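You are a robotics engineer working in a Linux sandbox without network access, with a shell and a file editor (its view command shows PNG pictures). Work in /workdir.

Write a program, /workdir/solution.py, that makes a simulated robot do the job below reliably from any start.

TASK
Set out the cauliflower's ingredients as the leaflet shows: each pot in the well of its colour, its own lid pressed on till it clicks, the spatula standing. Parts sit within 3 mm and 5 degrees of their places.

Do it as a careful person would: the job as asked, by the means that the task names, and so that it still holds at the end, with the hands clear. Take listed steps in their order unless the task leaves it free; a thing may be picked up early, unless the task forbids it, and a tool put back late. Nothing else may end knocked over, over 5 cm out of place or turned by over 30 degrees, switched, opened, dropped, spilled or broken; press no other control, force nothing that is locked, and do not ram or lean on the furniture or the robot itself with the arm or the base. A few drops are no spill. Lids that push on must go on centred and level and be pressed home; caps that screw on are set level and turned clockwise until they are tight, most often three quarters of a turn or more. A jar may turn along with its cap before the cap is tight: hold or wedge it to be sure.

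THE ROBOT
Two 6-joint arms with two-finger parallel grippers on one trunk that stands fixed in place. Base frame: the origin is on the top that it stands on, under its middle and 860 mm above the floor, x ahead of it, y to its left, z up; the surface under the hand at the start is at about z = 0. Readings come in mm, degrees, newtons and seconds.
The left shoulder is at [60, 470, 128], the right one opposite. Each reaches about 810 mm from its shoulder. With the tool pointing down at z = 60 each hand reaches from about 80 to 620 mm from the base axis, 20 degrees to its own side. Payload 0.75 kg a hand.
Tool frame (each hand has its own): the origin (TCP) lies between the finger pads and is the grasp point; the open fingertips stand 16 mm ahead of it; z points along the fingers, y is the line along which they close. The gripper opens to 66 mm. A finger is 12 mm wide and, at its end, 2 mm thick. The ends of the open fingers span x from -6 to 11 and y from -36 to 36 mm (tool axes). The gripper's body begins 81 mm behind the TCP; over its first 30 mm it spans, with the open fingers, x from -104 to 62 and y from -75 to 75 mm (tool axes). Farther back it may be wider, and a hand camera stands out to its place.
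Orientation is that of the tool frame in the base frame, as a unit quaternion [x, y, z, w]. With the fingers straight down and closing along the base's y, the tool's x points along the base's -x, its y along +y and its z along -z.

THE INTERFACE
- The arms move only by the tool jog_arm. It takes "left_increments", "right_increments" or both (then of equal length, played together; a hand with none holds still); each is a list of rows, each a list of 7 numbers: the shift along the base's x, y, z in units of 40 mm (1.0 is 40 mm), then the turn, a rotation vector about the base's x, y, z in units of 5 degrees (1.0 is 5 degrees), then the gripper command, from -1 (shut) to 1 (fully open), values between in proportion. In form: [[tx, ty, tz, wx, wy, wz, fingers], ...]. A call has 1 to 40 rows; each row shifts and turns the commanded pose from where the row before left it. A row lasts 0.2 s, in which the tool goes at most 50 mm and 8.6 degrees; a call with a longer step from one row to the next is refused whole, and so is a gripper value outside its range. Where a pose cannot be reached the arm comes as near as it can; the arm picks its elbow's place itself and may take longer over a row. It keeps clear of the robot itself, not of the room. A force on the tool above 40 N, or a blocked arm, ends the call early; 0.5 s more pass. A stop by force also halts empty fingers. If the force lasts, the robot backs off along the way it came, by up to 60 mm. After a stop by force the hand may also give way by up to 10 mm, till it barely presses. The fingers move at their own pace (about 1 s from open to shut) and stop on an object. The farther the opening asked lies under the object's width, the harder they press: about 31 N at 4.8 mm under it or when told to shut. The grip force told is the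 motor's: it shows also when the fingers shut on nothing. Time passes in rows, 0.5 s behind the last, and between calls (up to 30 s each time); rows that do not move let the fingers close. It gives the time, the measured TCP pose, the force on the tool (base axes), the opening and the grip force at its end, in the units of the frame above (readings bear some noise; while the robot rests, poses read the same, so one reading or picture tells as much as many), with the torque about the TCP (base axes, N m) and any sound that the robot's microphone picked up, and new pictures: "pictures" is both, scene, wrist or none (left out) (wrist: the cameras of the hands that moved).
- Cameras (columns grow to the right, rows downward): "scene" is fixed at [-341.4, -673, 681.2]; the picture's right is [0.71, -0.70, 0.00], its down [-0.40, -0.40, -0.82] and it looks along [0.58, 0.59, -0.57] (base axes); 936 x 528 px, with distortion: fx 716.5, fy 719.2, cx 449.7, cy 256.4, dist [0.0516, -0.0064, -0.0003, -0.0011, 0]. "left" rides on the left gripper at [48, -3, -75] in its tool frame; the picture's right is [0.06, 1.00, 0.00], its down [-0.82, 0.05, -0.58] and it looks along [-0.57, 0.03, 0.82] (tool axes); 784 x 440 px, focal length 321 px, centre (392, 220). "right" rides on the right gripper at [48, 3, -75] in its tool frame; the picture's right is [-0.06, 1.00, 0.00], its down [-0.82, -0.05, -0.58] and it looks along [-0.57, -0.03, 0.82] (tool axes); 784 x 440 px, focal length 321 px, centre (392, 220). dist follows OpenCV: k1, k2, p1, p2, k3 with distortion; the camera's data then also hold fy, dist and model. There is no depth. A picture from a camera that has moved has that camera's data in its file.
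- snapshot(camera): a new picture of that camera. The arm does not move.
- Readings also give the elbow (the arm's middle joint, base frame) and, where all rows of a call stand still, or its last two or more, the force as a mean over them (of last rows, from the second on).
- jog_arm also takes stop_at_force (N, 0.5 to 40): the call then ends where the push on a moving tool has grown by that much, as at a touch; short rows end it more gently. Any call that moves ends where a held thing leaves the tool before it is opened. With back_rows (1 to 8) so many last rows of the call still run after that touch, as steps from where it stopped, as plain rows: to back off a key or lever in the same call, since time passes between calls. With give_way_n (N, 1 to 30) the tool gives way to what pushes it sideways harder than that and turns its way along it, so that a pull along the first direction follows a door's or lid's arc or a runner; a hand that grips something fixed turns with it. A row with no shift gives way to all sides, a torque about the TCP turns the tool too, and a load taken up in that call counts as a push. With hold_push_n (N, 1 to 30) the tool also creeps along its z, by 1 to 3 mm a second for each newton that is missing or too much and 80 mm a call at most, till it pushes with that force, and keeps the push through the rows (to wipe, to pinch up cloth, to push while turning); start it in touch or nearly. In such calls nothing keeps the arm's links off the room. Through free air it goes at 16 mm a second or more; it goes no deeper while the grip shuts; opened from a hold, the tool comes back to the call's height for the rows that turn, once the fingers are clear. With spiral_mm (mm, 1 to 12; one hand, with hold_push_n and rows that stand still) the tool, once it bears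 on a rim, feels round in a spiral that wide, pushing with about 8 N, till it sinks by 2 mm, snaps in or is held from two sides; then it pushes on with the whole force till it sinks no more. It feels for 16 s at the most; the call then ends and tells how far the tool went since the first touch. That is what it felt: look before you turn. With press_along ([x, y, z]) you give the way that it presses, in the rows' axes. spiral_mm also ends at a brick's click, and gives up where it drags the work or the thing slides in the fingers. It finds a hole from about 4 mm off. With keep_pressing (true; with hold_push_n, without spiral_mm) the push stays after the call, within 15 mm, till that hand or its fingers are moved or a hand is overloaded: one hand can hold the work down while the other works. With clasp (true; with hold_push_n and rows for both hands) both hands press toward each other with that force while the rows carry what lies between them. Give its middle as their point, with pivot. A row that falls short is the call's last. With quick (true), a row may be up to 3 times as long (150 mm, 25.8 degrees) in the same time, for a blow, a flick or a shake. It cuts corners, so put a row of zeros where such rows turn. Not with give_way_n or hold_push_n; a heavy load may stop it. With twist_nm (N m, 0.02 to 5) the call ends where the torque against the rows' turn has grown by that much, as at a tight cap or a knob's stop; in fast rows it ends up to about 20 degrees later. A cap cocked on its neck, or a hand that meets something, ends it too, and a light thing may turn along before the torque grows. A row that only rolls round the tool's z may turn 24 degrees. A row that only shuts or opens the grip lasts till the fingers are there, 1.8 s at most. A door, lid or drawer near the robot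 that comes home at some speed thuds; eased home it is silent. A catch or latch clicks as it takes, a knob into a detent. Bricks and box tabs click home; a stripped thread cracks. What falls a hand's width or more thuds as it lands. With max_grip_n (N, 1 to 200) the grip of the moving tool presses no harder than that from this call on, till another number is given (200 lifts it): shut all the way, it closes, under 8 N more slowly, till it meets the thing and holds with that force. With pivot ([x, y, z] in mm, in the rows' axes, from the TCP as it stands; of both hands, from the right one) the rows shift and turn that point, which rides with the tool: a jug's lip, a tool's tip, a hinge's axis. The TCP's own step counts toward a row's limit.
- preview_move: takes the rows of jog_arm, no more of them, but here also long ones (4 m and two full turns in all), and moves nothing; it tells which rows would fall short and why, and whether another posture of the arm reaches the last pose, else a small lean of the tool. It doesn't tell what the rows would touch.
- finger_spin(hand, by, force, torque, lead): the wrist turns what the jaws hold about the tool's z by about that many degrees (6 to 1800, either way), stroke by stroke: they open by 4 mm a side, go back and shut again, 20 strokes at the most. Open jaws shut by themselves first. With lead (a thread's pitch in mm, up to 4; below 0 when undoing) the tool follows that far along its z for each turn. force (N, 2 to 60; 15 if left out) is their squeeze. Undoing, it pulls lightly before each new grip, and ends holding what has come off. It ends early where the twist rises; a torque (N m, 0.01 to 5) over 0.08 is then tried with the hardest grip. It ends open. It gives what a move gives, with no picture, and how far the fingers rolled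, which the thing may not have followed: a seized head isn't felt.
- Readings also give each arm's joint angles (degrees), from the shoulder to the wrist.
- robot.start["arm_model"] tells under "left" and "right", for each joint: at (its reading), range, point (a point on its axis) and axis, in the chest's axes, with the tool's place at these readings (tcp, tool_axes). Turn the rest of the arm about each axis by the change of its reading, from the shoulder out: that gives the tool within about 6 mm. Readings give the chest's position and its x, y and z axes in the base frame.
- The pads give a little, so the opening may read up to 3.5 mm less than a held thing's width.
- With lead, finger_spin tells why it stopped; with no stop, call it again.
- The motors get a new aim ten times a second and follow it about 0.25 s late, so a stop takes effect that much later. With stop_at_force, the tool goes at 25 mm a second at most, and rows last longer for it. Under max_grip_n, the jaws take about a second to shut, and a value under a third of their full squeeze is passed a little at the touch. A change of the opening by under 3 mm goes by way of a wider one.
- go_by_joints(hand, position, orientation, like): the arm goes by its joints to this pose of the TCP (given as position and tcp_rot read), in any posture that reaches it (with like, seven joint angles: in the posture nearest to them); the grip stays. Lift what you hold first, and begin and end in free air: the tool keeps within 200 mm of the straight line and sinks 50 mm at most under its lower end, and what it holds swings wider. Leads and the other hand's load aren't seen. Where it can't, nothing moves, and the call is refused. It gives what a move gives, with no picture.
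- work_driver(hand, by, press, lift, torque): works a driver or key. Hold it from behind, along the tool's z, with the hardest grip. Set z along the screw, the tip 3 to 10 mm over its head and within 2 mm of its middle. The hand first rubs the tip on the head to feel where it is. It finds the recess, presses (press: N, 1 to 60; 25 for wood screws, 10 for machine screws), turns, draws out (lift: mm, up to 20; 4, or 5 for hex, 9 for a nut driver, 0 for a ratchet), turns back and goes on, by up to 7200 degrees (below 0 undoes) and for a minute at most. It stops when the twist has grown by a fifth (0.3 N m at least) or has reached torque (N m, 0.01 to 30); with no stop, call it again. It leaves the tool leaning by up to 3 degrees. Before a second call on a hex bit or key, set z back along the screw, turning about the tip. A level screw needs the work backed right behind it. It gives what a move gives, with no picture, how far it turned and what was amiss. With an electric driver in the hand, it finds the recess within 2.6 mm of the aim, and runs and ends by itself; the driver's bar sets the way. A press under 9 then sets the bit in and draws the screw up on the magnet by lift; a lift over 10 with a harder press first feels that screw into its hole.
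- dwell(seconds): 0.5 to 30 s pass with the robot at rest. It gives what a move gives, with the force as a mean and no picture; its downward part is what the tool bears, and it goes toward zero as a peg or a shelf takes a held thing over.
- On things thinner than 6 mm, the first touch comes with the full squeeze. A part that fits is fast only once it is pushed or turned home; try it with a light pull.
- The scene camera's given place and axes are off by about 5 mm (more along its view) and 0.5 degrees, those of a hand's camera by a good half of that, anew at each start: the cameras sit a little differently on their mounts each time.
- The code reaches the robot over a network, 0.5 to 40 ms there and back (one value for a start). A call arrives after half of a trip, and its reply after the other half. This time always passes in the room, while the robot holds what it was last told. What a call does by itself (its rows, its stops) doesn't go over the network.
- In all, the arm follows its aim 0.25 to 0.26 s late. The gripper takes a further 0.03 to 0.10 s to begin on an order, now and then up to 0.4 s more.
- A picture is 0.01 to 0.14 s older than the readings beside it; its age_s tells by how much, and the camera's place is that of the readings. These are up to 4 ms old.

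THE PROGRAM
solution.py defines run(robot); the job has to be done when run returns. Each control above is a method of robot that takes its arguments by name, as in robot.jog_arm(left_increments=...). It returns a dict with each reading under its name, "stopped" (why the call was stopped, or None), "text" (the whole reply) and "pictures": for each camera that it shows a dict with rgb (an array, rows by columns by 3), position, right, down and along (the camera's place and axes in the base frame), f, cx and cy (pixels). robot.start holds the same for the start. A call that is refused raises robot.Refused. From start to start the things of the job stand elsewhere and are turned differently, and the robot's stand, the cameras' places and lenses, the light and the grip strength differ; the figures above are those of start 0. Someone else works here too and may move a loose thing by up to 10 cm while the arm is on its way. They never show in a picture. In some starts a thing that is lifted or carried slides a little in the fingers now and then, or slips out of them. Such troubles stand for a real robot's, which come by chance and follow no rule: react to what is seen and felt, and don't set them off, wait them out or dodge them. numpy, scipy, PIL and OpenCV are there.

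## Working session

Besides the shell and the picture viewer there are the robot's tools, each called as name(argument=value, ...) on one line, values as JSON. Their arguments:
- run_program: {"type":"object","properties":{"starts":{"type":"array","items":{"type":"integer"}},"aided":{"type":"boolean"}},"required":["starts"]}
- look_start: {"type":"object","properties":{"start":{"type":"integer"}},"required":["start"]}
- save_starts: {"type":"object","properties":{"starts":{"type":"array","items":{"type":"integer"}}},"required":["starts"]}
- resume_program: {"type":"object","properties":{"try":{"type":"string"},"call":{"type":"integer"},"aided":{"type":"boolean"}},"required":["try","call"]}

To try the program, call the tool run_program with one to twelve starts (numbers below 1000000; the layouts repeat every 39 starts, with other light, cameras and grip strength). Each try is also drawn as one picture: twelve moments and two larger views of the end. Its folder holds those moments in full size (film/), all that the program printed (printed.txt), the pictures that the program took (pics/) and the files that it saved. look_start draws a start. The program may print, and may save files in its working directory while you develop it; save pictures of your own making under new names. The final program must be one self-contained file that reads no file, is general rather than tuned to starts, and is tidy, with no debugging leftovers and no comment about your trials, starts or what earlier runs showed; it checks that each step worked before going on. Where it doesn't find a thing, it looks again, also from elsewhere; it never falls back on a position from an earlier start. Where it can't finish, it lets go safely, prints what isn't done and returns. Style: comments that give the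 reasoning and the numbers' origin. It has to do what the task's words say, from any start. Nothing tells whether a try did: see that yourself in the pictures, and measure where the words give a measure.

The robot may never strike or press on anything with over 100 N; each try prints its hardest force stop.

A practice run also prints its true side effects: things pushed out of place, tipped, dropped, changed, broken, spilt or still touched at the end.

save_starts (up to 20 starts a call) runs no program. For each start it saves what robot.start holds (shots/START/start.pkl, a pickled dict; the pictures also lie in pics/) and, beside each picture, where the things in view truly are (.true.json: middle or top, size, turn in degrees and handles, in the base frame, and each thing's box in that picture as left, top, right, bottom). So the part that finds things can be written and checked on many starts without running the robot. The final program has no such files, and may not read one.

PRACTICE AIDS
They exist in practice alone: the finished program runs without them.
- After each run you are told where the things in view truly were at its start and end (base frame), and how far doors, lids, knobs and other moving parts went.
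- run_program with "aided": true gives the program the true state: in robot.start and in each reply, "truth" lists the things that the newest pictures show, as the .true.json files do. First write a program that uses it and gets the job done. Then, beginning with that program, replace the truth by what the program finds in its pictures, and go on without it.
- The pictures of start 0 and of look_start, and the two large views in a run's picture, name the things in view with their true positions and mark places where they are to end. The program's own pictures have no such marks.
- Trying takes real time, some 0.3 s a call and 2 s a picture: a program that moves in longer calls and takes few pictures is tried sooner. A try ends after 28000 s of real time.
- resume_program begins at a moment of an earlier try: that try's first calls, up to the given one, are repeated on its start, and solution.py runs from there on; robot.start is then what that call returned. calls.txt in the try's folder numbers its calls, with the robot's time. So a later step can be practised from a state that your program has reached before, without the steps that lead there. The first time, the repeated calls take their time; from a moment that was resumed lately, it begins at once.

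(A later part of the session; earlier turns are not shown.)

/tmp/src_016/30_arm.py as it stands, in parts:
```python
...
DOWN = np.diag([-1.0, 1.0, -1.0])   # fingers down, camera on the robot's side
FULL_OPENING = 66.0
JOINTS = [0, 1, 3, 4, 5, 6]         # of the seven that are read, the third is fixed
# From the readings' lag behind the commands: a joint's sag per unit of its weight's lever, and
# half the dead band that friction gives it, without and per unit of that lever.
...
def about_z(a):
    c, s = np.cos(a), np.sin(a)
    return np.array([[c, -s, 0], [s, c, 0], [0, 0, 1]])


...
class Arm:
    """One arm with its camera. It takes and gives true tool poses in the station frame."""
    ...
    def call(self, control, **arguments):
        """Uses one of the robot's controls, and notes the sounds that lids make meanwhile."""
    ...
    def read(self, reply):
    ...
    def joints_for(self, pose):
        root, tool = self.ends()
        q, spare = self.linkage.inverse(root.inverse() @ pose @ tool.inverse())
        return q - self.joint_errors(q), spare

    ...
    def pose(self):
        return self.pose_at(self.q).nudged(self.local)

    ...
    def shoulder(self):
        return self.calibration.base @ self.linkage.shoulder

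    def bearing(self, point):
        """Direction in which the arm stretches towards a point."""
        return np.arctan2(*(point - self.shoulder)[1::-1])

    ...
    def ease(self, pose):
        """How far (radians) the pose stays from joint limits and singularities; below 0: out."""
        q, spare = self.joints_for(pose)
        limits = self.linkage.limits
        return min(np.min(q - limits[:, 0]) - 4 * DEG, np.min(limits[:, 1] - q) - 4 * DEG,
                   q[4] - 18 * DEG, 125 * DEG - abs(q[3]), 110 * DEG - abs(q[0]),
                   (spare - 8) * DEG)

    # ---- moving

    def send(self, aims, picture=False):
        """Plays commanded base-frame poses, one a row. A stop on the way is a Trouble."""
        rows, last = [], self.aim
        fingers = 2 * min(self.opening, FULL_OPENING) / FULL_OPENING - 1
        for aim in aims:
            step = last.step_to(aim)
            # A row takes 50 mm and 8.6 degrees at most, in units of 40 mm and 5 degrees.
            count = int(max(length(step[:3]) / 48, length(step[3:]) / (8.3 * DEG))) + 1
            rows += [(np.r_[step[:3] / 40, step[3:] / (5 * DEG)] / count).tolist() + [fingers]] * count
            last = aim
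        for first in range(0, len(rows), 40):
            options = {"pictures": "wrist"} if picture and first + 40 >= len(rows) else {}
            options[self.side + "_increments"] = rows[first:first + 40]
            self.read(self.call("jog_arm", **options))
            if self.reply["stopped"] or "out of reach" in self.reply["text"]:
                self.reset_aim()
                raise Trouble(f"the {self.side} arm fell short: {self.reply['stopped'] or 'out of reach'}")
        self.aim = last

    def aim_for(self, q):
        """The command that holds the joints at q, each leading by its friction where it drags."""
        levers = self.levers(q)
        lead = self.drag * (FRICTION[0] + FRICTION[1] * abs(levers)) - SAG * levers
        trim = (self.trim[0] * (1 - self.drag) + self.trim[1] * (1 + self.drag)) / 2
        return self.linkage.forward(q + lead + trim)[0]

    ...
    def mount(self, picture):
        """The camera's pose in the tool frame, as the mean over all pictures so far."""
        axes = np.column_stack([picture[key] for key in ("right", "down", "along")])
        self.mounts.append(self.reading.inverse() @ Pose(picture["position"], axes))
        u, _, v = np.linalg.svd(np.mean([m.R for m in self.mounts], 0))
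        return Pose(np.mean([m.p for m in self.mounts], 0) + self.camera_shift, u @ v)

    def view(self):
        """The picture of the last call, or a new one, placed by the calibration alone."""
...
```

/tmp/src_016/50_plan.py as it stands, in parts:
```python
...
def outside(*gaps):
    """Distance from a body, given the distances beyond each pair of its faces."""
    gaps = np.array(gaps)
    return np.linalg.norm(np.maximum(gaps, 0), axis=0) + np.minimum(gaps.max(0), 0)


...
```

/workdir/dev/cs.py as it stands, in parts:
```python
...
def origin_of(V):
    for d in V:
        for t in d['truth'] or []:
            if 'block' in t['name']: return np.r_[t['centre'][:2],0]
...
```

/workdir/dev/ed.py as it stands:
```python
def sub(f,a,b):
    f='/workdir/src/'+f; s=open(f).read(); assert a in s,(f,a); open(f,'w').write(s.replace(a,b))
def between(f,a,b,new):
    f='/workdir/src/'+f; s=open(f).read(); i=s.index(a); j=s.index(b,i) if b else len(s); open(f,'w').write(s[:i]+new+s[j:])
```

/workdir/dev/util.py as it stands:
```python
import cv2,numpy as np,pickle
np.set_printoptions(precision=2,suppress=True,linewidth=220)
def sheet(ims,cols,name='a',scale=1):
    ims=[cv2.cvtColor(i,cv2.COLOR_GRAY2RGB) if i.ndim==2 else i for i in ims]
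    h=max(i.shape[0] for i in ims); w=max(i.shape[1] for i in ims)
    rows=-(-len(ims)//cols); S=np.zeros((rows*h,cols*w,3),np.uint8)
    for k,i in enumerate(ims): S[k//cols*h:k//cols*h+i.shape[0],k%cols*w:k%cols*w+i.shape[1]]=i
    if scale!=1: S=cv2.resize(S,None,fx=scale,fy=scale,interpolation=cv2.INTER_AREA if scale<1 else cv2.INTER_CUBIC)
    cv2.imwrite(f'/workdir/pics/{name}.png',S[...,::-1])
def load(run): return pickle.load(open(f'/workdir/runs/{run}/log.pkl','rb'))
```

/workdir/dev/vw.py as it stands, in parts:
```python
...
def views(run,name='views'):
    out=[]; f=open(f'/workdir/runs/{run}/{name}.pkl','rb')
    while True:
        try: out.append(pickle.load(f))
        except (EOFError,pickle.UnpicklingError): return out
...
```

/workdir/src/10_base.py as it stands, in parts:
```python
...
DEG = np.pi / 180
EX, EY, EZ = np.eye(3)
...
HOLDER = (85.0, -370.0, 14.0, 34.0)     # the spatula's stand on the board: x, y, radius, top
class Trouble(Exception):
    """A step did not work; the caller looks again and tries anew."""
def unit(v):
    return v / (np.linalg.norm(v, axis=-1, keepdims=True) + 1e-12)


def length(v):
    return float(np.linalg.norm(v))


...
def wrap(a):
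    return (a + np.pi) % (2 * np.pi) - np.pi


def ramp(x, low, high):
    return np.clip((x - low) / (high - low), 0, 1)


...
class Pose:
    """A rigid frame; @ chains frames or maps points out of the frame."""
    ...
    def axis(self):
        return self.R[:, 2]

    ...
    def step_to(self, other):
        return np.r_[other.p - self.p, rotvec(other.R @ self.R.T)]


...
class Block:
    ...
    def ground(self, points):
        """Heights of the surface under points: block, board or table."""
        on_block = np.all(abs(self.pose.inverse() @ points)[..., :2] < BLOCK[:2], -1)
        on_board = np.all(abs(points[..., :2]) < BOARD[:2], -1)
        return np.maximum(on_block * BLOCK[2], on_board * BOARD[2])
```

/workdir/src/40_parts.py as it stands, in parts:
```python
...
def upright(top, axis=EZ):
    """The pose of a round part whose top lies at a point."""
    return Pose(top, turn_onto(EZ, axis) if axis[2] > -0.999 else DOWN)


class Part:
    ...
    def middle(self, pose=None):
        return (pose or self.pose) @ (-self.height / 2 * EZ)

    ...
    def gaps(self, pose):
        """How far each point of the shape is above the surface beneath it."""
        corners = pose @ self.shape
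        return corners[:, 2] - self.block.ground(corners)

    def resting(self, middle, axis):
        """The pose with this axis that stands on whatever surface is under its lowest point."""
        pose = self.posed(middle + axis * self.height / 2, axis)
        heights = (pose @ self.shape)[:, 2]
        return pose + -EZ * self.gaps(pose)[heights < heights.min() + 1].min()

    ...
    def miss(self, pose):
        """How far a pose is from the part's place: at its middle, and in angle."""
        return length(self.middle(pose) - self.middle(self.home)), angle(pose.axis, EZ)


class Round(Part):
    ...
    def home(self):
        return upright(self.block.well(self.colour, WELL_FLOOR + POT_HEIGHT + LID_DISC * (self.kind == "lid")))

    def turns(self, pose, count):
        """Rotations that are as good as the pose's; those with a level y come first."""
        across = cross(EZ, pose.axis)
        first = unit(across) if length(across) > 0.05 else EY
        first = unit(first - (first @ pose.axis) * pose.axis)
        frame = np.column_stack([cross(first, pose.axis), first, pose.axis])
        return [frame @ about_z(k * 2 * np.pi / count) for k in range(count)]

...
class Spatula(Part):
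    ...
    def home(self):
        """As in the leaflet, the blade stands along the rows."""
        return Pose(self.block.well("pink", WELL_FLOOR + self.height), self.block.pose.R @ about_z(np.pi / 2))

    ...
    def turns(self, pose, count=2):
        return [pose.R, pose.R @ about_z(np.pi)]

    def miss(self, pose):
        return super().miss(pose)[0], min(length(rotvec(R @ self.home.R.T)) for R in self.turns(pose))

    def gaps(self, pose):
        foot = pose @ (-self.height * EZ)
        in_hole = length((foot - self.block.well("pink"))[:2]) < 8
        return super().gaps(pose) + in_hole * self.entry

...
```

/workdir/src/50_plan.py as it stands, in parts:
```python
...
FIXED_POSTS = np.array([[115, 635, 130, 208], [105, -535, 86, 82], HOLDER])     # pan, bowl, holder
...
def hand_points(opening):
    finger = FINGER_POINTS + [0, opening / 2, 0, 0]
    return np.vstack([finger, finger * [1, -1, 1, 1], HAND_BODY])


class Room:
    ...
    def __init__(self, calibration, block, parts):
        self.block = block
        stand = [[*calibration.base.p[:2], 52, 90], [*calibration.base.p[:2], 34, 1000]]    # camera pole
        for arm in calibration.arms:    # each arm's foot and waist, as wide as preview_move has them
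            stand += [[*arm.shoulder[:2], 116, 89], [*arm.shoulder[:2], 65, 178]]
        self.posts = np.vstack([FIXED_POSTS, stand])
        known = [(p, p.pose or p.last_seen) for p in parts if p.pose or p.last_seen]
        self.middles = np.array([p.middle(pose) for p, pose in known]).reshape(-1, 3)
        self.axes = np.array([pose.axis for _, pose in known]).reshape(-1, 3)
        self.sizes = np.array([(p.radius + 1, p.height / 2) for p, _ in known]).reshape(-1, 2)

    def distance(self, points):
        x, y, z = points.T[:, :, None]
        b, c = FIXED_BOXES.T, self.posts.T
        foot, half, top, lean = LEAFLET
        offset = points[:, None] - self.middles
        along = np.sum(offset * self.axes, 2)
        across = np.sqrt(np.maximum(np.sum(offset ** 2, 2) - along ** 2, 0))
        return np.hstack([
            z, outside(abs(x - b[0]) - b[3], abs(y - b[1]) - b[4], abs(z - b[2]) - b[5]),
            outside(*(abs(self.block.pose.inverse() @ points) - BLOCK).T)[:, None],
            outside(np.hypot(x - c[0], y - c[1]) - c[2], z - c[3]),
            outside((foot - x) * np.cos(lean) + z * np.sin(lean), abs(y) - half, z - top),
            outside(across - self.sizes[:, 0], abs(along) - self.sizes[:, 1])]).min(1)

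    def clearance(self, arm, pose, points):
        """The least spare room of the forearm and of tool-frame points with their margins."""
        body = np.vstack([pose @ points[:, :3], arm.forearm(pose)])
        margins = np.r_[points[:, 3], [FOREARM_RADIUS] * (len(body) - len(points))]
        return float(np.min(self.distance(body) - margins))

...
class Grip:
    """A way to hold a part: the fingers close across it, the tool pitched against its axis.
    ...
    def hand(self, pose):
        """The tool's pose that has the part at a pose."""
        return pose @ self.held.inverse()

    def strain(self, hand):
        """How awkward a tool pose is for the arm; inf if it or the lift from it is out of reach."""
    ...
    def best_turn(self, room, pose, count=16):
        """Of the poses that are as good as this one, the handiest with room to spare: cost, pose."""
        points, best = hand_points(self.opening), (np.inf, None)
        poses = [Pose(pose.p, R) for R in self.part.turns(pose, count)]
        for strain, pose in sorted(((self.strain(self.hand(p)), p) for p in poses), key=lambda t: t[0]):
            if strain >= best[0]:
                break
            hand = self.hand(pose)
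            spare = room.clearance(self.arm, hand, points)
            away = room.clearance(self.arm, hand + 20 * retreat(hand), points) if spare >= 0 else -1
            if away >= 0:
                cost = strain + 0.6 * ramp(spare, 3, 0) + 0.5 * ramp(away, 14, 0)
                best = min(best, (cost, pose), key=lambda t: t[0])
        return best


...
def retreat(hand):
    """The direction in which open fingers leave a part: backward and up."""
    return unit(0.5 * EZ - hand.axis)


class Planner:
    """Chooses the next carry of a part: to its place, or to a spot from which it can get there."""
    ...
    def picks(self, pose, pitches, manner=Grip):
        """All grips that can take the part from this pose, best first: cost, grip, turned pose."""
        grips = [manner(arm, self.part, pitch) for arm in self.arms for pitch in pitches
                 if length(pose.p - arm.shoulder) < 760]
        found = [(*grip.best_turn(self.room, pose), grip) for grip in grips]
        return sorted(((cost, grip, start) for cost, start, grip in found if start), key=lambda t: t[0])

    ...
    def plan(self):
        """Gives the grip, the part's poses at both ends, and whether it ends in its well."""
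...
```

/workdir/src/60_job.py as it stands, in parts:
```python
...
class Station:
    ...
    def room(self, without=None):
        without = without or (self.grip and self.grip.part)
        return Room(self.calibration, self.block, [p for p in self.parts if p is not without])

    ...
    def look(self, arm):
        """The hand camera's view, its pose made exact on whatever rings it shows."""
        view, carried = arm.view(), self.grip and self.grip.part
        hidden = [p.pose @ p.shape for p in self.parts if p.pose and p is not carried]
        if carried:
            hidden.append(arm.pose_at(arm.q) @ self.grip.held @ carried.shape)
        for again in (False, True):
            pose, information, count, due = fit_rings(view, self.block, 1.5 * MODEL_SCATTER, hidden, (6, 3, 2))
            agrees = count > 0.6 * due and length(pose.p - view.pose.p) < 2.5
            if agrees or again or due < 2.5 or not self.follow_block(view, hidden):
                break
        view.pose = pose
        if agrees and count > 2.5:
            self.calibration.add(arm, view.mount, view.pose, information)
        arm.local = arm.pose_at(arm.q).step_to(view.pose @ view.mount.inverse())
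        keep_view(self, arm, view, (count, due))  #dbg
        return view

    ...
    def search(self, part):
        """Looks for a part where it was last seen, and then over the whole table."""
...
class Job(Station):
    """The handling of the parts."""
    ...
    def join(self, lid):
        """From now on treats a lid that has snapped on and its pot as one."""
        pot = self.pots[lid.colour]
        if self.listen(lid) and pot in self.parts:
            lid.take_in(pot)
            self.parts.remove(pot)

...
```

```bash
cd /workdir && cat > dev/pl.py <<'E'
"""offline planning harness"""
import sys; sys.path.insert(0,'/workdir/dev'); sys.path.insert(0,'/workdir')
from vw import *
import json
def things(s):
    T={}
    for c in ('scene','left','right'):
        for t in json.load(open(f'/workdir/shots/{s}/pics/000_{c}.true.json'))['things']: T.setdefault(t['name'],t)
    return T
class Fake:
    class Refused(Exception): pass
    def __init__(s,n): s.start=pickle.load(open(f'/workdir/shots/{n}/start.pkl','rb'))
def setup(s,flip=1):
    T=things(s); job=Job(Fake(s))
    sp=[t for n,t in T.items() if 'spatula' in n][0]; o=np.r_[np.array(sp['centre'][:2])-HOLDER[:2],0]
    job.calibration.base=Pose(-o); job.origin=o
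    for arm in job.arms: arm.mount(job.arms[0].robot.start['pictures'][arm.side])
    for n,t in T.items():
        w=n.split()
        for p in job.parts:
            if p.name==w[0]+' '+w[-1]:
                c=np.array(t['centre'])-o; a=t['tilt']*DEG
                ax=np.array([np.sin(a)*np.sign(c[0])*(flip if a>1.3 else 1),0,np.cos(a)])
                p.pose=upright(c+ax*p.height/2,ax) if p.kind!='spatula' else Pose(c+62.5*EZ,about_z(np.pi/2))
    return job
def chain(job,p,limit=4):
    out=[]; keep=p.pose
    try:
        for _ in range(limit):
            grip,a,b,done=Planner(job.arms,job.room(p),p).plan(); out.append((grip,a,b)); p.pose=b
            if done and length(b.p-p.home.p)<1 and p.miss(b)[1]<.05: return out
    except Trouble: return None
    finally: p.pose=keep
if __name__=='__main__':
    from multiprocessing import Pool
    def one(s):
        res=[]
        for flip in (1,-1):
            job=setup(s,flip)
            if flip<0 and not any(p.pose and abs(p.pose.axis[2])<.3 for p in job.parts): continue
            for p in job.parts:
                if p.pose is not None:
                    ch=chain(job,p)
                    if not ch: res.append('FAIL %s %s flip %d'%(p.name,(p.middle()+job.origin).round().tolist(),flip))
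                    elif len(ch)>1 and abs(p.pose.axis[2])>.3: res.append('%s x%d'%(p.name,len(ch)))
                p.pose=p.home
        return s,res
    with Pool(2) as pool:
        for s,r in pool.imap(one,[int(a) for a in sys.argv[1:]] or range(39)):
            if r: print(s,'; '.join(sorted(set(r))))
E
time python3 dev/pl.py
```

```text
3 orange lid x2
4 orange lid x2
5 purple pot x2
6 green pot x2
9 blue pot x2; orange lid x2; purple pot x2; red pot x2
10 green pot x2; purple lid x2; purple pot x2
12 green lid x2; purple pot x2
13 orange lid x2
14 purple pot x2
15 orange lid x2
16 blue lid x2
17 green lid x2
18 purple lid x2
19 blue lid x2; purple pot x2
20 blue lid x2; green pot x2
21 orange lid x2
23 orange lid x2
25 purple pot x2
29 orange lid x2; red lid x2
30 orange lid x2
31 purple pot x2
32 purple lid x2
33 orange lid x2; red lid x2
34 FAIL red lid [120.0, -342.0, 8.0] flip -1; FAIL red lid [120.0, -342.0, 8.0] flip 1; blue pot x2
35 orange lid x2
36 purple pot x2
38 purple pot x2; red lid x2
real	0m59.119s
user	1m54.584s
sys	0m0.279s
```

```bash
cd /workdir && cat > /tmp/t2.py <<'E'
import sys; sys.path.insert(0,'/workdir/dev')
from pl import *
job=setup(34); p=job.lids['red']
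for q in job.parts:
    if q is p: break
    q.pose=q.home
room=job.room(p); arm=job.arms[1]
print(arm.linkage.limits/DEG)
for pitch in (0,-8,-16,-24,-29,-34,-39,-44,24,34):
    g=Grip(arm,p,pitch*DEG); pts=hand_points(g.opening); R=[]
    for Rm in p.turns(p.pose,32):
        h=g.hand(Pose(p.pose.p,Rm)); hd=wrap(np.arctan2(-h.R[0,1],h.R[1,1])-arm.bearing(h.p))/DEG
        d=room.distance(h@pts[:,:3])-pts[:,3]; k=np.argmin(d)
        R.append((min(d[k],arm.ease(h)/DEG),round(hd),round(arm.ease(h)/DEG),round(arm.ease(h+25*EZ)/DEG),round(d[k],1),pts[k,:3].round().tolist(),(h@pts[k,:3]+job.origin).round().tolist(),(arm.joints_for(h)[0]/DEG).round().tolist()))
    R.sort(key=lambda r:-r[0]); print(pitch,*R[0][1:])
E
python3 /tmp/t2.py
```

```text
[[-175.  175.]
 [-104.   70.]
 [   2.  178.]
 [-175.  175.]
 [-105.  126.]
 [-175.  175.]]
0 -8 16 19 -6.3 [-1.0, -27.0, 16.0] [145.0, -354.0, 7.0] [65.0, -26.0, 158.0, 0.0, 48.0, 8.0]
-8 -19 20 23 -3.1 [-1.0, -27.0, 16.0] [142.0, -359.0, 6.0] [61.0, -19.0, 154.0, 3.0, 53.0, 14.0]
-16 -19 25 27 -2.6 [-1.0, -27.0, 16.0] [141.0, -359.0, 6.0] [59.0, -12.0, 149.0, 4.0, 58.0, 11.0]
-24 -30 28 30 -0.2 [-5.0, -26.0, 5.0] [143.0, -359.0, 14.0] [53.0, -6.0, 146.0, 9.0, 63.0, 14.0]
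-29 -29 31 32 -1.1 [-5.0, -26.0, 5.0] [143.0, -358.0, 13.0] [52.0, -2.0, 143.0, 9.0, 66.0, 12.0]
-34 -40 32 33 -2.0 [-5.0, -31.0, 5.0] [141.0, -367.0, 12.0] [45.0, 1.0, 142.0, 14.0, 69.0, 14.0]
-39 -40 34 35 -2.9 [-5.0, -31.0, 5.0] [141.0, -367.0, 11.0] [44.0, 6.0, 140.0, 14.0, 72.0, 13.0]
-44 -50 34 35 -1.7 [11.0, -31.0, 7.0] [123.0, -373.0, 19.0] [37.0, 8.0, 140.0, 19.0, 73.0, 14.0]
24 149 5 6 -2.0 [11.0, 26.0, 7.0] [141.0, -359.0, 12.0] [54.0, -7.0, 147.0, 9.0, 64.0, -166.0]
34 138 6 7 -1.1 [11.0, 31.0, 7.0] [139.0, -367.0, 11.0] [46.0, -0.0, 143.0, 14.0, 69.0, -165.0]
```

```bash
cd /workdir && python3 - <<'E'
import pickle,collections,re
o=pickle.load(open('runs/015_start2/out.pkl','rb'))
c=collections.Counter(re.sub(r'[\d.]+','N',t[-1])[:420] for t in o)
for k,v in c.most_common(7): print(v,repr(k))
print(pickle.load(open('runs/014_start2/out.pkl','rb'))[60][3])
E
grep "out of reach" runs/017_start16/calls.txt | head -3 | cut -c1-400; sed -n 47,50p runs/017_start16/calls.txt | cut -c1-300
```

```text
95 'every row is in reach'
83 "right hand would fall short: row N, N, N, N, N, N, N, N, N, N, N, N, N, N, N, N, N, N, N, N (row N: the arm would meet the robot's body; short by N mm and N degrees; no clear posture reaches the last pose from here)"
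72 "right hand would fall short: row N, N, N, N, N, N, N, N, N, N, N, N, N, N, N, N, N, N, N (row N: the arm would meet the robot's body; short by N mm and N degrees; no clear posture reaches the last pose from here)"
69 "right hand would fall short: row N, N, N, N, N, N, N, N, N, N, N, N, N, N, N, N, N, N (row N: the arm would meet the robot's body; short by N mm and N degrees; no clear posture reaches the last pose from here)"
55 "right hand would fall short: row N, N, N, N, N, N, N, N, N, N, N, N, N, N, N (row N: the arm would meet the robot's body; short by N mm and N degrees; no clear posture reaches the last pose from here)"
54 "right hand would fall short: row N, N, N, N, N, N, N, N, N, N, N, N, N, N, N, N (row N: the arm would meet the robot's body; short by N mm and N degrees; no clear posture reaches the last pose from here)"
49 "right hand would fall short: row N, N, N, N, N, N, N, N, N, N, N, N, N, N, N, N, N, N, N, N, N (row N: the arm would meet the robot's body; short by N mm and N degrees; no clear posture reaches the last pose from here)"
{'stopped': None, 'text': "right hand would fall short: row 30, 31, 32, 33, 34, 35, 36, 37 (row 30: the arm would meet the robot's body; short by 6.0 mm and 0.0 degrees; no clear posture reaches the last pose from here)", 'right hand would fall short': "row 30, 31, 32, 33, 34, 35, 36, 37 (row 30: the arm would meet the robot's body; short by 6.0 mm and 0.0 degrees; no clear posture reaches the last pose from here)"}
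47 147.7 s jog_arm
48 149.5 s jog_arm
49 150.7 s jog_arm
50 151.6 s jog_arm
```

```bash
cd /workdir && python3 - <<'E'
import sys; sys.path.insert(0,'/workdir/dev')
from ed import *
P='50_plan.py'
sub(P,'''        stand = [[*calibration.base.p[:2], 52, 90], [*calibration.base.p[:2], 34, 1000]]    # camera pole
        for arm in calibration.arms:    # each arm's foot and waist, as wide as preview_move has them
            stand += [[*arm.shoulder[:2], 116, 89], [*arm.shoulder[:2], 65, 178]]
        self.posts = np.vstack([FIXED_POSTS, stand])
''','''        pole = [[*calibration.base.p[:2], 52, 90], [*calibration.base.p[:2], 34, 1000]]     # of a camera
        # Each arm's foot and waist, as wide as preview_move has them at the most.
        feet = [[*arm.shoulder[:2], *size] for arm in calibration.arms for size in ((116, 89), (65, 178))]
        self.posts = np.vstack([feet, pole, FIXED_POSTS])
''')
sub(P,'''    def distance(self, points):
        x, y, z = points.T[:, :, None]
''','''    def distance(self, points, slack=0):
        """How far each point is from the nearest thing; the arms' feet count as slimmer by the slack."""
        x, y, z = points.T[:, :, None]
''')
sub(P,'''            outside(np.hypot(x - c[0], y - c[1]) - c[2], z - c[3]),''','''            outside(np.hypot(x - c[0], y - c[1]) - c[2], z - c[3]) + slack * (np.arange(len(c[0])) < 4),''')
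sub(P,'''    def clearance(self, arm, pose, points):''','''    def clearance(self, arm, pose, points, slack=0):''')
sub(P,'''np.min(self.distance(body) - margins)''','''np.min(self.distance(body, slack) - margins)''')
sub(P,'''            spare = room.clearance(self.arm, hand, points)
            away = room.clearance(self.arm, hand + 20 * retreat(hand), points) if spare >= 0 else -1
            if away >= 0:
                cost = strain + 0.6 * ramp(spare, 3, 0) + 0.5 * ramp(away, 14, 0)
                best = min(best, (cost, pose), key=lambda t: t[0])
''','''            spare = room.clearance(self.arm, hand, points, 22)
            away = room.clearance(self.arm, hand + 20 * retreat(hand), points, 22) if spare >= 0 else -1
            cost = strain + 0.6 * ramp(spare, 3, 0) + 0.5 * ramp(away, 14, 0)
            if away >= 0 and cost < best[0] and self.arm.allows(hand):
                best = (cost, pose)
''')
A='30_arm.py'
sub(A,'''    # ---- moving

    def send(self, aims, picture=False):
        """Plays commanded base-frame poses, one a row. A stop on the way is a Trouble."""
        rows, last = [], self.aim
        fingers = 2 * min(self.opening, FULL_OPENING) / FULL_OPENING - 1
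        for aim in aims:
            step = last.step_to(aim)
            # A row takes 50 mm and 8.6 degrees at most, in units of 40 mm and 5 degrees.
            count = int(max(length(step[:3]) / 48, length(step[3:]) / (8.3 * DEG))) + 1
            rows += [(np.r_[step[:3] / 40, step[3:] / (5 * DEG)] / count).tolist() + [fingers]] * count
            last = aim
''','''    def allows(self, pose):
        """Whether the robot lets the tool go to a pose and a little beyond, towards the arm's foot."""
        inward = (self.shoulder - pose.p) * [1, 1, 0]
        if length(inward) > 230:    # farther out, no part of the hand comes near the foot
            return True
        before, at = (self.aim_for(self.joints_for(pose + shift * unit(inward))[0]) for shift in (-90, 4))
        rows = [(step / ROW_UNITS).tolist() + [1] for step in (self.aim.step_to(before), before.step_to(at))]
        return "every row is in reach" in self.call("preview_move", **{self.side + "_increments": rows})["text"]

    # ---- moving

    def send(self, aims, picture=False):
        """Plays commanded base-frame poses, one a row. A stop on the way is a Trouble."""
        rows, last = [], self.aim
        fingers = 2 * min(self.opening, FULL_OPENING) / FULL_OPENING - 1
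        for aim in aims:
            step = last.step_to(aim)
            # A row takes 50 mm and 8.6 degrees at most.
            count = int(max(length(step[:3]) / 48, length(step[3:]) / (8.3 * DEG))) + 1
            rows += [(step / ROW_UNITS / count).tolist() + [fingers]] * count
            last = aim
''')
sub(A,'''FULL_OPENING = 66.0
''','''FULL_OPENING = 66.0
ROW_UNITS = np.repeat([40, 5 * DEG], 3)
''')
sub('../dev/pl.py','''def setup(s,flip=1):''','''def _allows(arm,pose):
    pose=pose+4*unit((arm.shoulder-pose.p)*[1,1,0]); P=pose@hand_points(66)[:,:3]; r=np.linalg.norm((P-arm.shoulder)[:,:2],axis=1)
    return min(outside(r-106,P[:,2]-80).min(),outside(r-52,P[:,2]-135).min())>0
Arm.allows=_allows
def setup(s,flip=1):''')
E
python3 dev/pl.py 34 0 37 27 2
cat > /tmp/t3.py <<'E'
import sys; sys.path.insert(0,'/workdir/dev')
from pl import *
from multiprocessing import Pool
s=int(sys.argv[1]); name=sys.argv[2]
def row(x):
    job=setup(s); p=[q for q in job.parts if q.name==name][0]
    for q in job.parts[:-1]: q.pose=q.home if (q.kind=='pot' and p.kind=='lid') else None
    line=''
    for y in range(-480,481,30):
        pose=p.resting(np.array([x,y,0.]),EZ); g=p.gaps(pose); p.pose=None
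        r=job.room(p); gr=job.block.ground(pose@p.shape)
        if np.ptp(gr)>0 or gr.max()>20 or r.distance(pose@p.shape+14*EZ,40).min()<3: line+=' '; continue
        p.pose=pose; ch=chain(job,p); line+='#' if not ch else '.' if len(ch)==1 else str(len(ch))
    return '%4d %s'%(x,line)
with Pool(2) as pool: print('origin',setup(s).origin,name); print('\n'.join(pool.map(row,[205,185,160,100,60,0,-60,-105,-155,-175,-195,-215,-235,-255])))
E
time python3 /tmp/t3.py 34 "red lid"
```

```text
34 FAIL red lid [120.0, -342.0, 8.0] flip -1; FAIL red lid [120.0, -342.0, 8.0] flip 1; blue pot x2
origin [270.   0.   0.] red lid
 205 ........                 ....... 
 185  ........               .......2 
 160   ............................22 
 100      ......           ........ 2 
  60      ......           ........ 2 
   0 .. ........           ........ . 
 -60 2. ........           ........ ..
-105 ## ........           ........ ##
-155    #2.......................2#   
-175     2.......................2    
-195     #..........222..........#    
-215     #.........2   2.........#    
-235     #.........     .........#    
-255     #.........     .........#    
real	0m21.837s
user	0m40.687s
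sys	0m0.112s
```

```bash
cd /workdir && cat > /tmp/t2.py <<'E'
import sys; sys.path.insert(0,'/workdir/dev')
from pl import *
job=setup(34); p=job.lids['red']
for q in job.parts:
    if q is p: break
    q.pose=q.home
room=job.room(p); arm=job.arms[1]
for pitch in (0,-8,-16,-24,-34,-44,16,24,34):
    g=Grip(arm,p,pitch*DEG); pts=hand_points(g.opening)
    for Rm in p.turns(p.pose,24):
        h=g.hand(Pose(p.pose.p,Rm)); hd=np.arctan2(-h.R[0,1],h.R[1,1])/DEG
        d=room.distance(h@pts[:,:3],100)-pts[:,3]
        if d.min()<-1 or g.strain(h)>9: continue
        P=h@hand_points(66)[:,:3]; r=np.linalg.norm((P-arm.shoulder)[:,:2],axis=1); e=np.minimum(outside(r-106,P[:,2]-80),outside(r-52,P[:,2]-135)); k=np.argmin(e)
        print(pitch,round(hd),'room %.1f guard %.1f'%(d.min(),e[k]),hand_points(66)[k,:3].round(),'slim %.1f'%room.clearance(arm,h,pts,22),'away %.1f'%room.clearance(arm,h+20*retreat(h),pts,22),'strain %.2f'%g.strain(h))
E
python3 /tmp/t2.py
```

```text
0 0 room 5.5 guard -22.0 [ 19. -57. -34.] slim -10.5 away -2.6 strain 0.31
0 15 room 5.0 guard -19.5 [ 21. -66. -38.] slim -9.3 away 1.8 strain 0.18
0 30 room 1.4 guard -10.5 [ 27. -66. -47.] slim -1.5 away 7.4 strain 0.09
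0 150 room 0.2 guard -21.9 [ 19.  57. -34.] slim -10.5 away -2.3 strain 0.53
0 165 room 4.1 guard -20.5 [-20.  55. -37.] slim -6.9 away -1.2 strain 0.74
0 180 room 5.5 guard -20.5 [-20.  55. -37.] slim -9.2 away -1.2 strain 0.99
0 -165 room 4.1 guard -20.1 [-20.  55. -37.] slim -6.9 away -0.9 strain 1.27
0 -150 room 0.2 guard -10.1 [-20.  55. -37.] slim -1.1 away 6.0 strain 1.59
0 -30 room 1.4 guard -19.5 [ 21. -66. -38.] slim -10.5 away 0.7 strain 0.67
0 -15 room 5.0 guard -23.1 [ 19. -57. -34.] slim -10.5 away -2.6 strain 0.47
-8 0 room 5.0 guard -18.4 [ 19. -57. -34.] slim -8.5 away 0.5 strain 0.32
-8 15 room 3.6 guard -15.1 [ 21. -66. -38.] slim -3.4 away 6.8 strain 0.19
-8 30 room 1.9 guard -4.1 [ 27. -66. -47.] slim 1.9 away 11.6 strain 0.10
-8 150 room -0.3 guard -21.9 [ 19.  57. -34.] slim -8.5 away -1.1 strain 0.54
-8 165 room 5.0 guard -21.5 [-20.  55. -37.] slim -8.5 away -1.3 strain 0.75
-8 180 room 5.0 guard -24.3 [-20.  55. -37.] slim -11.7 away -4.4 strain 0.99
-8 -165 room 5.0 guard -24.3 [-20.  55. -37.] slim -11.6 away -4.4 strain 1.29
-8 -150 room -0.3 guard -16.3 [-20.  55. -37.] slim -5.5 away -0.4 strain 1.63
-8 -30 room 1.9 guard -19.3 [ 19. -57. -34.] slim -8.5 away -0.5 strain 0.67
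-8 -15 room 3.6 guard -22.0 [ 19. -57. -34.] slim -8.5 away -1.1 strain 0.48
-16 0 room 4.5 guard -16.6 [ 21. -66. -38.] slim -7.6 away 4.7 strain 0.36
-16 15 room 2.2 guard -8.7 [ 21. -66. -38.] slim 2.2 away 11.4 strain 0.23
-16 30 room 1.1 guard 4.4 [ 27. -66. -47.] slim 1.1 away 12.2 strain 0.14
-16 150 room -0.7 guard -21.2 [ 19.  57. -34.] slim -7.6 away -0.5 strain 0.58
-16 165 room 4.5 guard -21.0 [-20.  55. -37.] slim -8.5 away -1.0 strain 0.78
-16 180 room 4.5 guard -28.9 [-20.  55. -37.] slim -13.5 away -8.3 strain 1.04
-16 -165 room 4.5 guard -28.9 [-20.  55. -37.] slim -15.6 away -9.5 strain 1.39
-16 -150 room -0.7 guard -21.9 [-20.  55. -37.] slim -11.0 away -6.2 strain 1.80
-16 -30 room 1.1 guard -20.7 [ 19. -57. -34.] slim -7.6 away -0.5 strain 0.71
-16 -15 room 2.2 guard -20.6 [ 19. -57. -34.] slim -7.6 away -0.5 strain 0.51
-24 0 room 4.2 guard -16.6 [ 21. -66. -38.] slim -3.6 away 7.1 strain 0.42
-24 15 room 1.0 guard -3.7 [ 27. -66. -47.] slim 1.0 away 12.6 strain 0.30
-24 30 room -0.2 guard 12.5 [  9. -34.  16.] slim -0.2 away 11.4 strain 0.21
-24 165 room 4.2 guard -22.2 [-24.  59. -47.] slim -8.9 away -3.3 strain 0.90
-24 180 room 4.2 guard -30.5 [-20.  55. -37.] slim -17.4 away -9.9 strain 1.27
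-24 -165 room 4.2 guard -33.0 [-20.  55. -37.] slim -19.0 away -14.7 strain 1.62
-24 -30 room -0.2 guard -21.3 [ 19. -57. -34.] slim -7.6 away -0.9 strain 0.77
-24 -15 room 1.0 guard -18.7 [ 19. -57. -34.] slim -7.6 away 1.5 strain 0.58
-34 0 room 3.9 guard -10.3 [ 21. -66. -38.] slim 2.7 away 9.3 strain 0.55
-34 15 room 0.3 guard 5.6 [  9. -34.  16.] slim 0.3 away 11.2 strain 0.43
-34 165 room 3.9 guard -22.7 [ 19.  57. -34.] slim -9.1 away -2.7 strain 1.72
-34 -15 room 0.3 guard -18.1 [ 21. -66. -38.] slim -8.9 away 4.6 strain 0.70
-44 0 room 0.7 guard -3.6 [ 21. -66. -38.] slim 0.7 away 10.3 strain 0.71
-44 15 room 0.4 guard 5.6 [  9. -34.  16.] slim 0.4 away 9.8 strain 0.59
-44 -15 room 0.4 guard -19.4 [ 21. -66. -38.] slim -5.0 away 5.3 strain 0.86
16 0 room 4.1 guard -27.6 [ 19. -57. -34.] slim -17.2 away -8.1 strain 0.39
16 15 room 4.1 guard -26.2 [ 21. -66. -38.] slim -17.2 away -8.1 strain 0.31
16 30 room 0.4 guard -19.2 [ 27. -66. -47.] slim -10.2 away -1.9 strain 0.29
16 150 room -0.9 guard -26.2 [ 21.  66. -38.] slim -13.6 away -1.2 strain 0.61
16 165 room 2.6 guard -16.2 [-16.  51. -26.] slim -4.6 away 2.4 strain 0.82
16 180 room 4.1 guard -15.8 [-20.  55. -37.] slim -2.5 away 3.8 strain 1.07
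16 -165 room 2.6 guard -8.6 [-20.  55. -37.] slim 2.6 away 10.6 strain 1.35
16 -150 room -0.9 guard 1.8 [-24.  59. -47.] slim -0.9 away 11.8 strain 1.69
16 -30 room 0.4 guard -20.0 [ 21. -66. -38.] slim -5.4 away 2.4 strain 0.74
16 -15 room 4.1 guard -26.2 [ 21. -66. -38.] slim -17.1 away -4.0 strain 0.54
24 0 room 3.6 guard -30.9 [ 21. -66. -38.] slim -21.9 away -10.9 strain 0.52
24 15 room 3.6 guard -30.9 [ 21. -66. -38.] slim -21.9 away -13.4 strain 0.46
24 30 room 0.1 guard -25.1 [ 27. -66. -47.] slim -16.1 away -12.7 strain 0.56
24 165 room 2.3 guard -15.0 [-20.  55. -37.] slim -3.1 away 2.8 strain 0.90
24 180 room 3.6 guard -12.7 [-20.  55. -37.] slim 1.6 away 8.2 strain 1.15
24 -165 room 2.3 guard -3.7 [-24.  59. -47.] slim 2.3 away 11.6 strain 1.43
24 -30 room 0.1 guard -17.1 [ 21. -66. -38.] slim -3.6 away 0.2 strain 0.82
24 -15 room 3.6 guard -30.9 [ 21. -66. -38.] slim -16.6 away -5.7 strain 0.63
34 165 room 2.1 guard -15.5 [-20.  55. -37.] slim -0.4 away 5.6 strain 1.04
34 180 room 3.1 guard -6.7 [-20.  55. -37.] slim 3.1 away 12.5 strain 1.29
34 -165 room 2.1 guard 5.4 [-12.  47. -16.] slim 2.1 away 10.1 strain 1.70
34 -30 room -0.2 guard -15.5 [-20. -55. -37.] slim -2.2 away 3.3 strain 1.11
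34 -15 room 3.1 guard -30.9 [ 21. -66. -38.] slim -15.5 away -10.2 strain 1.34
```

```bash
cd /workdir && python3 - <<'E'
import sys; sys.path.insert(0,'/workdir/dev')
from ed import *
sub('50_plan.py','found = [(*grip.best_turn(self.room, pose), grip) for grip in grips]','found = [(*grip.best_turn(self.room, pose, 36), grip) for grip in grips]')
E
python3 dev/pl.py 34 0 37 27 2; time python3 /tmp/t3.py 34 "red lid"; python3 /tmp/t3.py 5 "orange lid";  python3 /tmp/t3.py 1 "orange pot"; python3 /tmp/t3.py 5 "purple pot"
```

```text
34 blue pot x2; red lid x2
origin [270.   0.   0.] red lid
 205 ........                 ....... 
 185  ........               .......2 
 160   ............................22 
 100      ......           ........ 2 
  60      ......           ........ 2 
   0 .. ........           ........ . 
 -60 2. ........           ........ ..
-105 ## ........           ........ ##
-155    #2.......................2#   
-175     2.......................2    
-195     #..........222..........#    
-215     #.........2   2.........#    
-235     #.........     .........#    
-255     #.........     .........#    
origin [320. -50.   0.] orange lid
 205  .......                 ....... 
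 185  .......                 ......2 
 160   ............................22 
 100       ....             ......  2 
  60      .....             ......  2 
   0 ..  ......             ......  . 
 -60 ..  ......             ......  . 
-105 ..                             ..
-155 2#                            ..2
-175      2.........................# 
-195      #........................2  
-215       ........................#  
-235       2.......................   
-255       2.........    ..........   
origin [320.  50.   0.] orange pot
 205  2222222                 ....... 
 185  2222222                 ......2 
 160   22222222222.................22 
 100       2222             ......  2 
  60      22222             ......  2 
   0  2  222222             ......  . 
 -60  2  22222.             ......  ..
-105  2                             ..
-155 #2                             #.
-175  #222222....................     
-195   222222...................#     
-215   #22222...................      
-235    22222...................      
-255    22222.....   2..........      
origin [320. -50.   0.] purple pot
 205 .........               22222222 
 185  ........               22222222 
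 160   ..................222222222222 
 100      ......           22222222 2 
  60      ......           22222222 2 
   0 .. ........           .2222222 2 
 -60 .. ........           ..222222 22
-105 .. ........           ..222222 22
-155 .###....................22222222#
-175 #   #....................222222# 
-195      #...................222222  
-215      #...................22222#  
-235       ...................22222#  
-255       ..........2  2.....22222#  
real	0m32.508s
user	1m2.777s
sys	0m0.094s
```

```bash
cd /workdir && python3 dev/vw.py 017_start7 42,48 2 1; python3 - <<'E'
import sys; sys.path.insert(0,'/workdir/dev')
from vw import *
from cs import *
V=views('017_start7'); o=origin_of(V)
for d in V[14:40]:
    b=[t for t in d['truth'] or [] if 'block' in t['name']]
    print(d['call'],d['side'],np.round(d['count'],1),np.round(d['local'][:3],2),np.round(d['local'][3:]/DEG,2),d['block'][0].round(1),d['base'][0].round(1),b and (b[0]['centre'],b[0]['yaw']))
E
```

```text
20 right [6.5 6.6] [0. 0. 0.] [0. 0. 0.] [0. 0. 0.] [-322.5  -49.6    0. ] ([320.0, 50.0, 30.0], -90.0)
21 right [7.7 7.5] [0. 0. 0.] [0. 0. 0.] [0. 0. 0.] [-322.9  -50.1    0. ] ([320.0, 50.0, 30.0], -90.0)
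22 right [1.9 1.7] [-0.1   0.39 -0.38] [-0.04  0.04  0.05] [0. 0. 0.] [-323.4  -49.3    0. ] []
23 right [3. 3.] [ 0.07 -0.05 -0.54] [-0.1   0.12  0.03] [0. 0. 0.] [-323.9  -49.1    0. ] []
24 right [4. 4.] [ 0.07 -0.06 -0.18] [0.01 0.03 0.02] [0. 0. 0.] [-323.9  -49.1    0. ] ([320.0, 50.0, 30.0], -90.0)
25 right [7.3 7.1] [ 0.34 -0.   -0.06] [0.04 0.03 0.02] [0. 0. 0.] [-324.  -49.    0.] ([320.0, 50.0, 30.0], -90.0)
27 left [0. 0.] [ 0.35  0.48 -0.1 ] [ 0.05 -0.01  0.11] [0. 0. 0.] [-324.  -49.    0.] []
28 left [0. 0.] [ 0.  0. -0.] [0. 0. 0.] [0. 0. 0.] [-324.  -49.    0.] []
33 left [1.2 1. ] [-0.57  1.41 -1.92] [ 0.17 -0.    0.02] [0. 0. 0.] [-324.  -49.    0.] ([320.0, 50.0, 30.0], -90.0)
40 left [0.7 0.8] [-0.73  0.98 -1.21] [ 0.14  0.01 -0.08] [0. 0. 0.] [-324.  -49.    0.] ([320.0, 50.0, 30.0], -90.0)
41 left [5.4 5.4] [ 0.16 -0.18 -0.29] [ 0.11 -0.15  0.01] [0. 0. 0.] [-323.9  -49.     0. ] ([320.0, 50.0, 30.0], -90.0)
42 left [5.7 5.5] [ 0.15  0.   -0.51] [ 0.07 -0.16  0.04] [0. 0. 0.] [-323.9  -49.1    0. ] ([320.0, 50.0, 30.0], -90.0)
48 left [2.8 2.5] [-0.05 -0.17 -0.68] [-0.05 -0.15 -0.01] [ 0.8 -2.   0. ] [-323.9  -49.     0. ] ([320.0, 50.0, 30.0], -90.0)
56 left [2.7 2.5] [-0.09 -0.01 -0.3 ] [-0.05 -0.05  0.02] [ 0.8 -2.   0. ] [-323.9  -49.1    0. ] ([320.0, 50.0, 30.0], -90.0)
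57 left [3.4 3.2] [ 0.93 -1.26  0.84] [-0.06 -0.07  0.04] [ 0.8 -2.   0. ] [-323.8  -48.9    0. ] ([320.0, 50.0, 30.0], -90.0)
58 left [3.2 2.8] [ 0.95 -1.03  0.51] [-0.03 -0.11  0.02] [ 0.8 -2.   0. ] [-323.8  -48.8    0. ] ([320.0, 50.0, 30.0], -90.0)
62 left [2.6 2.4] [ 0.42 -0.84 -0.02] [-0.06 -0.09  0.03] [ 0.8 -2.   0. ] [-323.7  -48.8    0. ] ([320.0, 50.0, 30.0], -90.0)
70 left [2.9 2.6] [ 0.47 -0.72  0.23] [-0.08 -0.08 -0.01] [ 0.8 -2.   0. ] [-323.6  -48.8    0. ] ([320.0, 50.0, 30.0], -90.0)
71 left [0. 0.] [ 0.  0. -0.] [0. 0. 0.] [ 0.8 -2.   0. ] [-323.6  -48.8    0. ] ([320.0, 50.0, 30.0], -90.0)
72 left [0. 0.] [-0.  0. -0.] [0. 0. 0.] [ 0.8 -2.   0. ] [-323.6  -48.8    0. ] ([320.0, 50.0, 30.0], -90.0)
76 left [1.7 1.6] [ 0.63 -0.77  0.02] [-0.06 -0.05 -0.01] [ 0.8 -2.   0. ] [-323.6  -48.8    0. ] ([320.0, 50.0, 30.0], -90.0)
84 left [2.1 2. ] [ 0.91 -0.85  0.34] [-0.08 -0.1   0.01] [ 0.8 -2.   0. ] [-323.6  -48.8    0. ] ([320.0, 50.0, 30.0], -90.0)
85 left [0.1 0.4] [ 1.   -0.48  0.4 ] [-0.07 -0.07  0.1 ] [ 0.8 -2.   0. ] [-323.6  -48.8    0. ] ([320.0, 50.0, 30.0], -90.0)
86 left [0. 0.] [-0.  0.  0.] [0. 0. 0.] [ 0.8 -2.   0. ] [-323.6  -48.8    0. ] ([320.0, 50.0, 30.0], -90.0)
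87 left [0. 0.] [ 0.  0. -0.] [0. 0. 0.] [ 0.8 -2.   0. ] [-323.6  -48.8    0. ] ([320.0, 50.0, 30.0], -90.0)
93 left [0. 0.] [ 0. -0.  0.] [0. 0. 0.] [ 0.8 -2.   0. ] [-323.6  -48.8    0. ] ([320.0, 50.0, 30.0], -90.0)
```

View /workdir/pics/a.png

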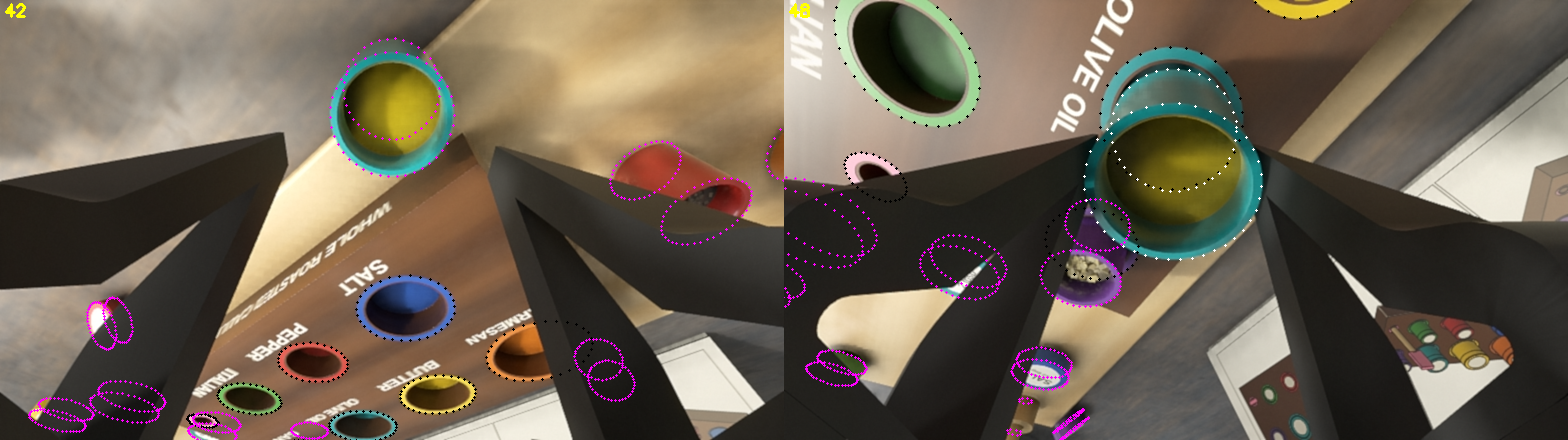

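```bash
cd /workdir && python3 - <<'E'
import sys; sys.path.insert(0,'/workdir/dev')
from ed import *
sub('60_job.py','length(pose.p - view.pose.p) < 2.5','length(pose.p - view.pose.p) < 4')
E
cat > dev/snaps.py <<'E'
import sys,glob,re,collections
C=collections.Counter(); odd=[]
for f in sorted(sum((glob.glob(f'/workdir/runs/{p}*/notes.txt') for p in sys.argv[1:]),[])):
    seq=None; L=open(f).read().split('\n')
    for l in L:
        m=re.match(r'\[(\d+) \d+s\] (.*)',l)
        if not m: continue
        c,t=int(m[1]),m[2]
        if t.startswith('plan'): seq=[] if ' lid ' in t and t.endswith('True') else None; name=t.split()[1]; first=None
        if seq is None: continue
        if t.startswith('lower'):
            first=first or c; v=[float(x) for x in re.search(r'\[(.*?)\]',t)[1].split()]; seq.append('%d:%s z%.1f'%(c-first,t.split()[2],v[2]))
        if 'heard' in t:
            first=first or c; seq.append('%d:%s'%(c-first,re.search(r"heard: (.*?)'",t)[1].upper()))
        if t.startswith('check') and ' lid ' in t:
            key=re.sub(r' z\S+','',' '.join(seq)); C[key]+=1
            if 'POP' in key or not re.search(r'SNAP \d:\d+N$',key): odd.append((f.split('/')[-2],name,' '.join(seq),t[t.index('['):t.index(']')+1]))
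            seq=None
for k,v in C.most_common(): print(v,k)
for o in odd: print(*o)
E
python3 dev/snaps.py 016 017
```

```text
84 0:SNAP 0:2N
10 0:2N 1:6N 2:SNAP 2:10N
9 0:2N 1:6N 2:10N
8 0:2N 1:SNAP 1:6N
6 0:2N 1:6N 2:10N 4:SNAP
2 0:2N 1:SNAP 1:6N 2:POP
2 0:SNAP 0:2N 1:POP
1 0:2N 1:SNAP 1:6N 2:POP 3:SNAP
1 0:2N 1:6N 2:10N 3:SNAP
1 0:2N 1:6N 2:SNAP 2:10N 3:POP 4:SNAP
1 0:SNAP 0:2N 1:POP 2:SNAP
016_start0 teal 0:2N z-0.3 1:SNAP 1:6N z-0.5 2:POP 3:SNAP [ 0.08 0.16 -0.14]
016_start1 orange 0:2N z0.9 1:6N z0.8 2:10N z0.9 [0.96 0.23 1.28]
016_start3 teal 0:2N z1.2 1:6N z0.9 2:10N z0.8 4:SNAP [-0.51 0.95 1.43]
016_start5 orange 0:2N z2.3 1:6N z1.2 2:10N z0.9 3:SNAP [-0.65 -0.9 0.15]
016_start9 purple 0:2N z1.0 1:6N z1.0 2:10N z0.8 [-0.32 -0.29 1.59]
016_start9 yellow 0:2N z2.8 1:6N z2.6 2:10N z2.6 [-1. -0.4 1.53]
016_start9 red 0:2N z0.6 1:6N z0.3 2:SNAP 2:10N z0.2 3:POP 4:SNAP [-0.29 0.26 0.09]
017_start11 teal 0:2N z-0.0 1:6N z-0.2 2:10N z-0.3 [ 0.16 -1.33 1.23]
017_start14 blue 0:2N z0.7 1:SNAP 1:6N z0.5 2:POP [-0.23 -0.37 1.08]
017_start15 purple 0:SNAP 0:2N z-0.2 1:POP 2:SNAP [0.81 0.04 1.3 ]
017_start15 teal 0:2N z0.8 1:6N z0.6 2:10N z0.4 [0.71 0.16 1.38]
017_start15 orange 0:2N z0.9 1:6N z0.8 2:10N z0.4 4:SNAP [0.76 0.69 1.08]
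017_start15 red 0:SNAP 0:2N z0.6 1:POP [0.47 0.32 1.78]
017_start16 purple 0:2N z0.2 1:6N z0.0 2:10N z-0.1 4:SNAP [ 0.51 -0.53 0.32]
017_start16 orange 0:2N z0.9 1:6N z0.7 2:10N z0.6 [0. 1.17 0.84]
017_start19 orange 0:2N z1.1 1:6N z0.9 2:10N z0.6 [ 0.37 -0.79 1.2 ]
017_start19 blue 0:2N z1.3 1:6N z1.1 2:10N z0.9 4:SNAP [ 0.43 -1.09 1.74]
017_start21 purple 0:2N z1.1 1:SNAP 1:6N z0.4 2:POP [-0.06 0.31 1.26]
017_start21 orange 0:2N z1.0 1:6N z0.8 2:10N z0.7 [0.38 1.06 1.02]
017_start27 teal 0:2N z0.2 1:6N z-0.2 2:10N z-0.4 4:SNAP [-1.41 0.16 0.26]
017_start34 teal 0:2N z0.4 1:6N z0.3 2:10N z0.1 [0.38 1.16 1.6 ]
017_start34 green 0:SNAP 0:2N z1.2 1:POP [ 0.26 -0.2 1.64]
017_start7 green 0:2N z0.7 1:6N z0.5 2:10N z0.4 4:SNAP [ 0.32 -0.15 0.46]
```

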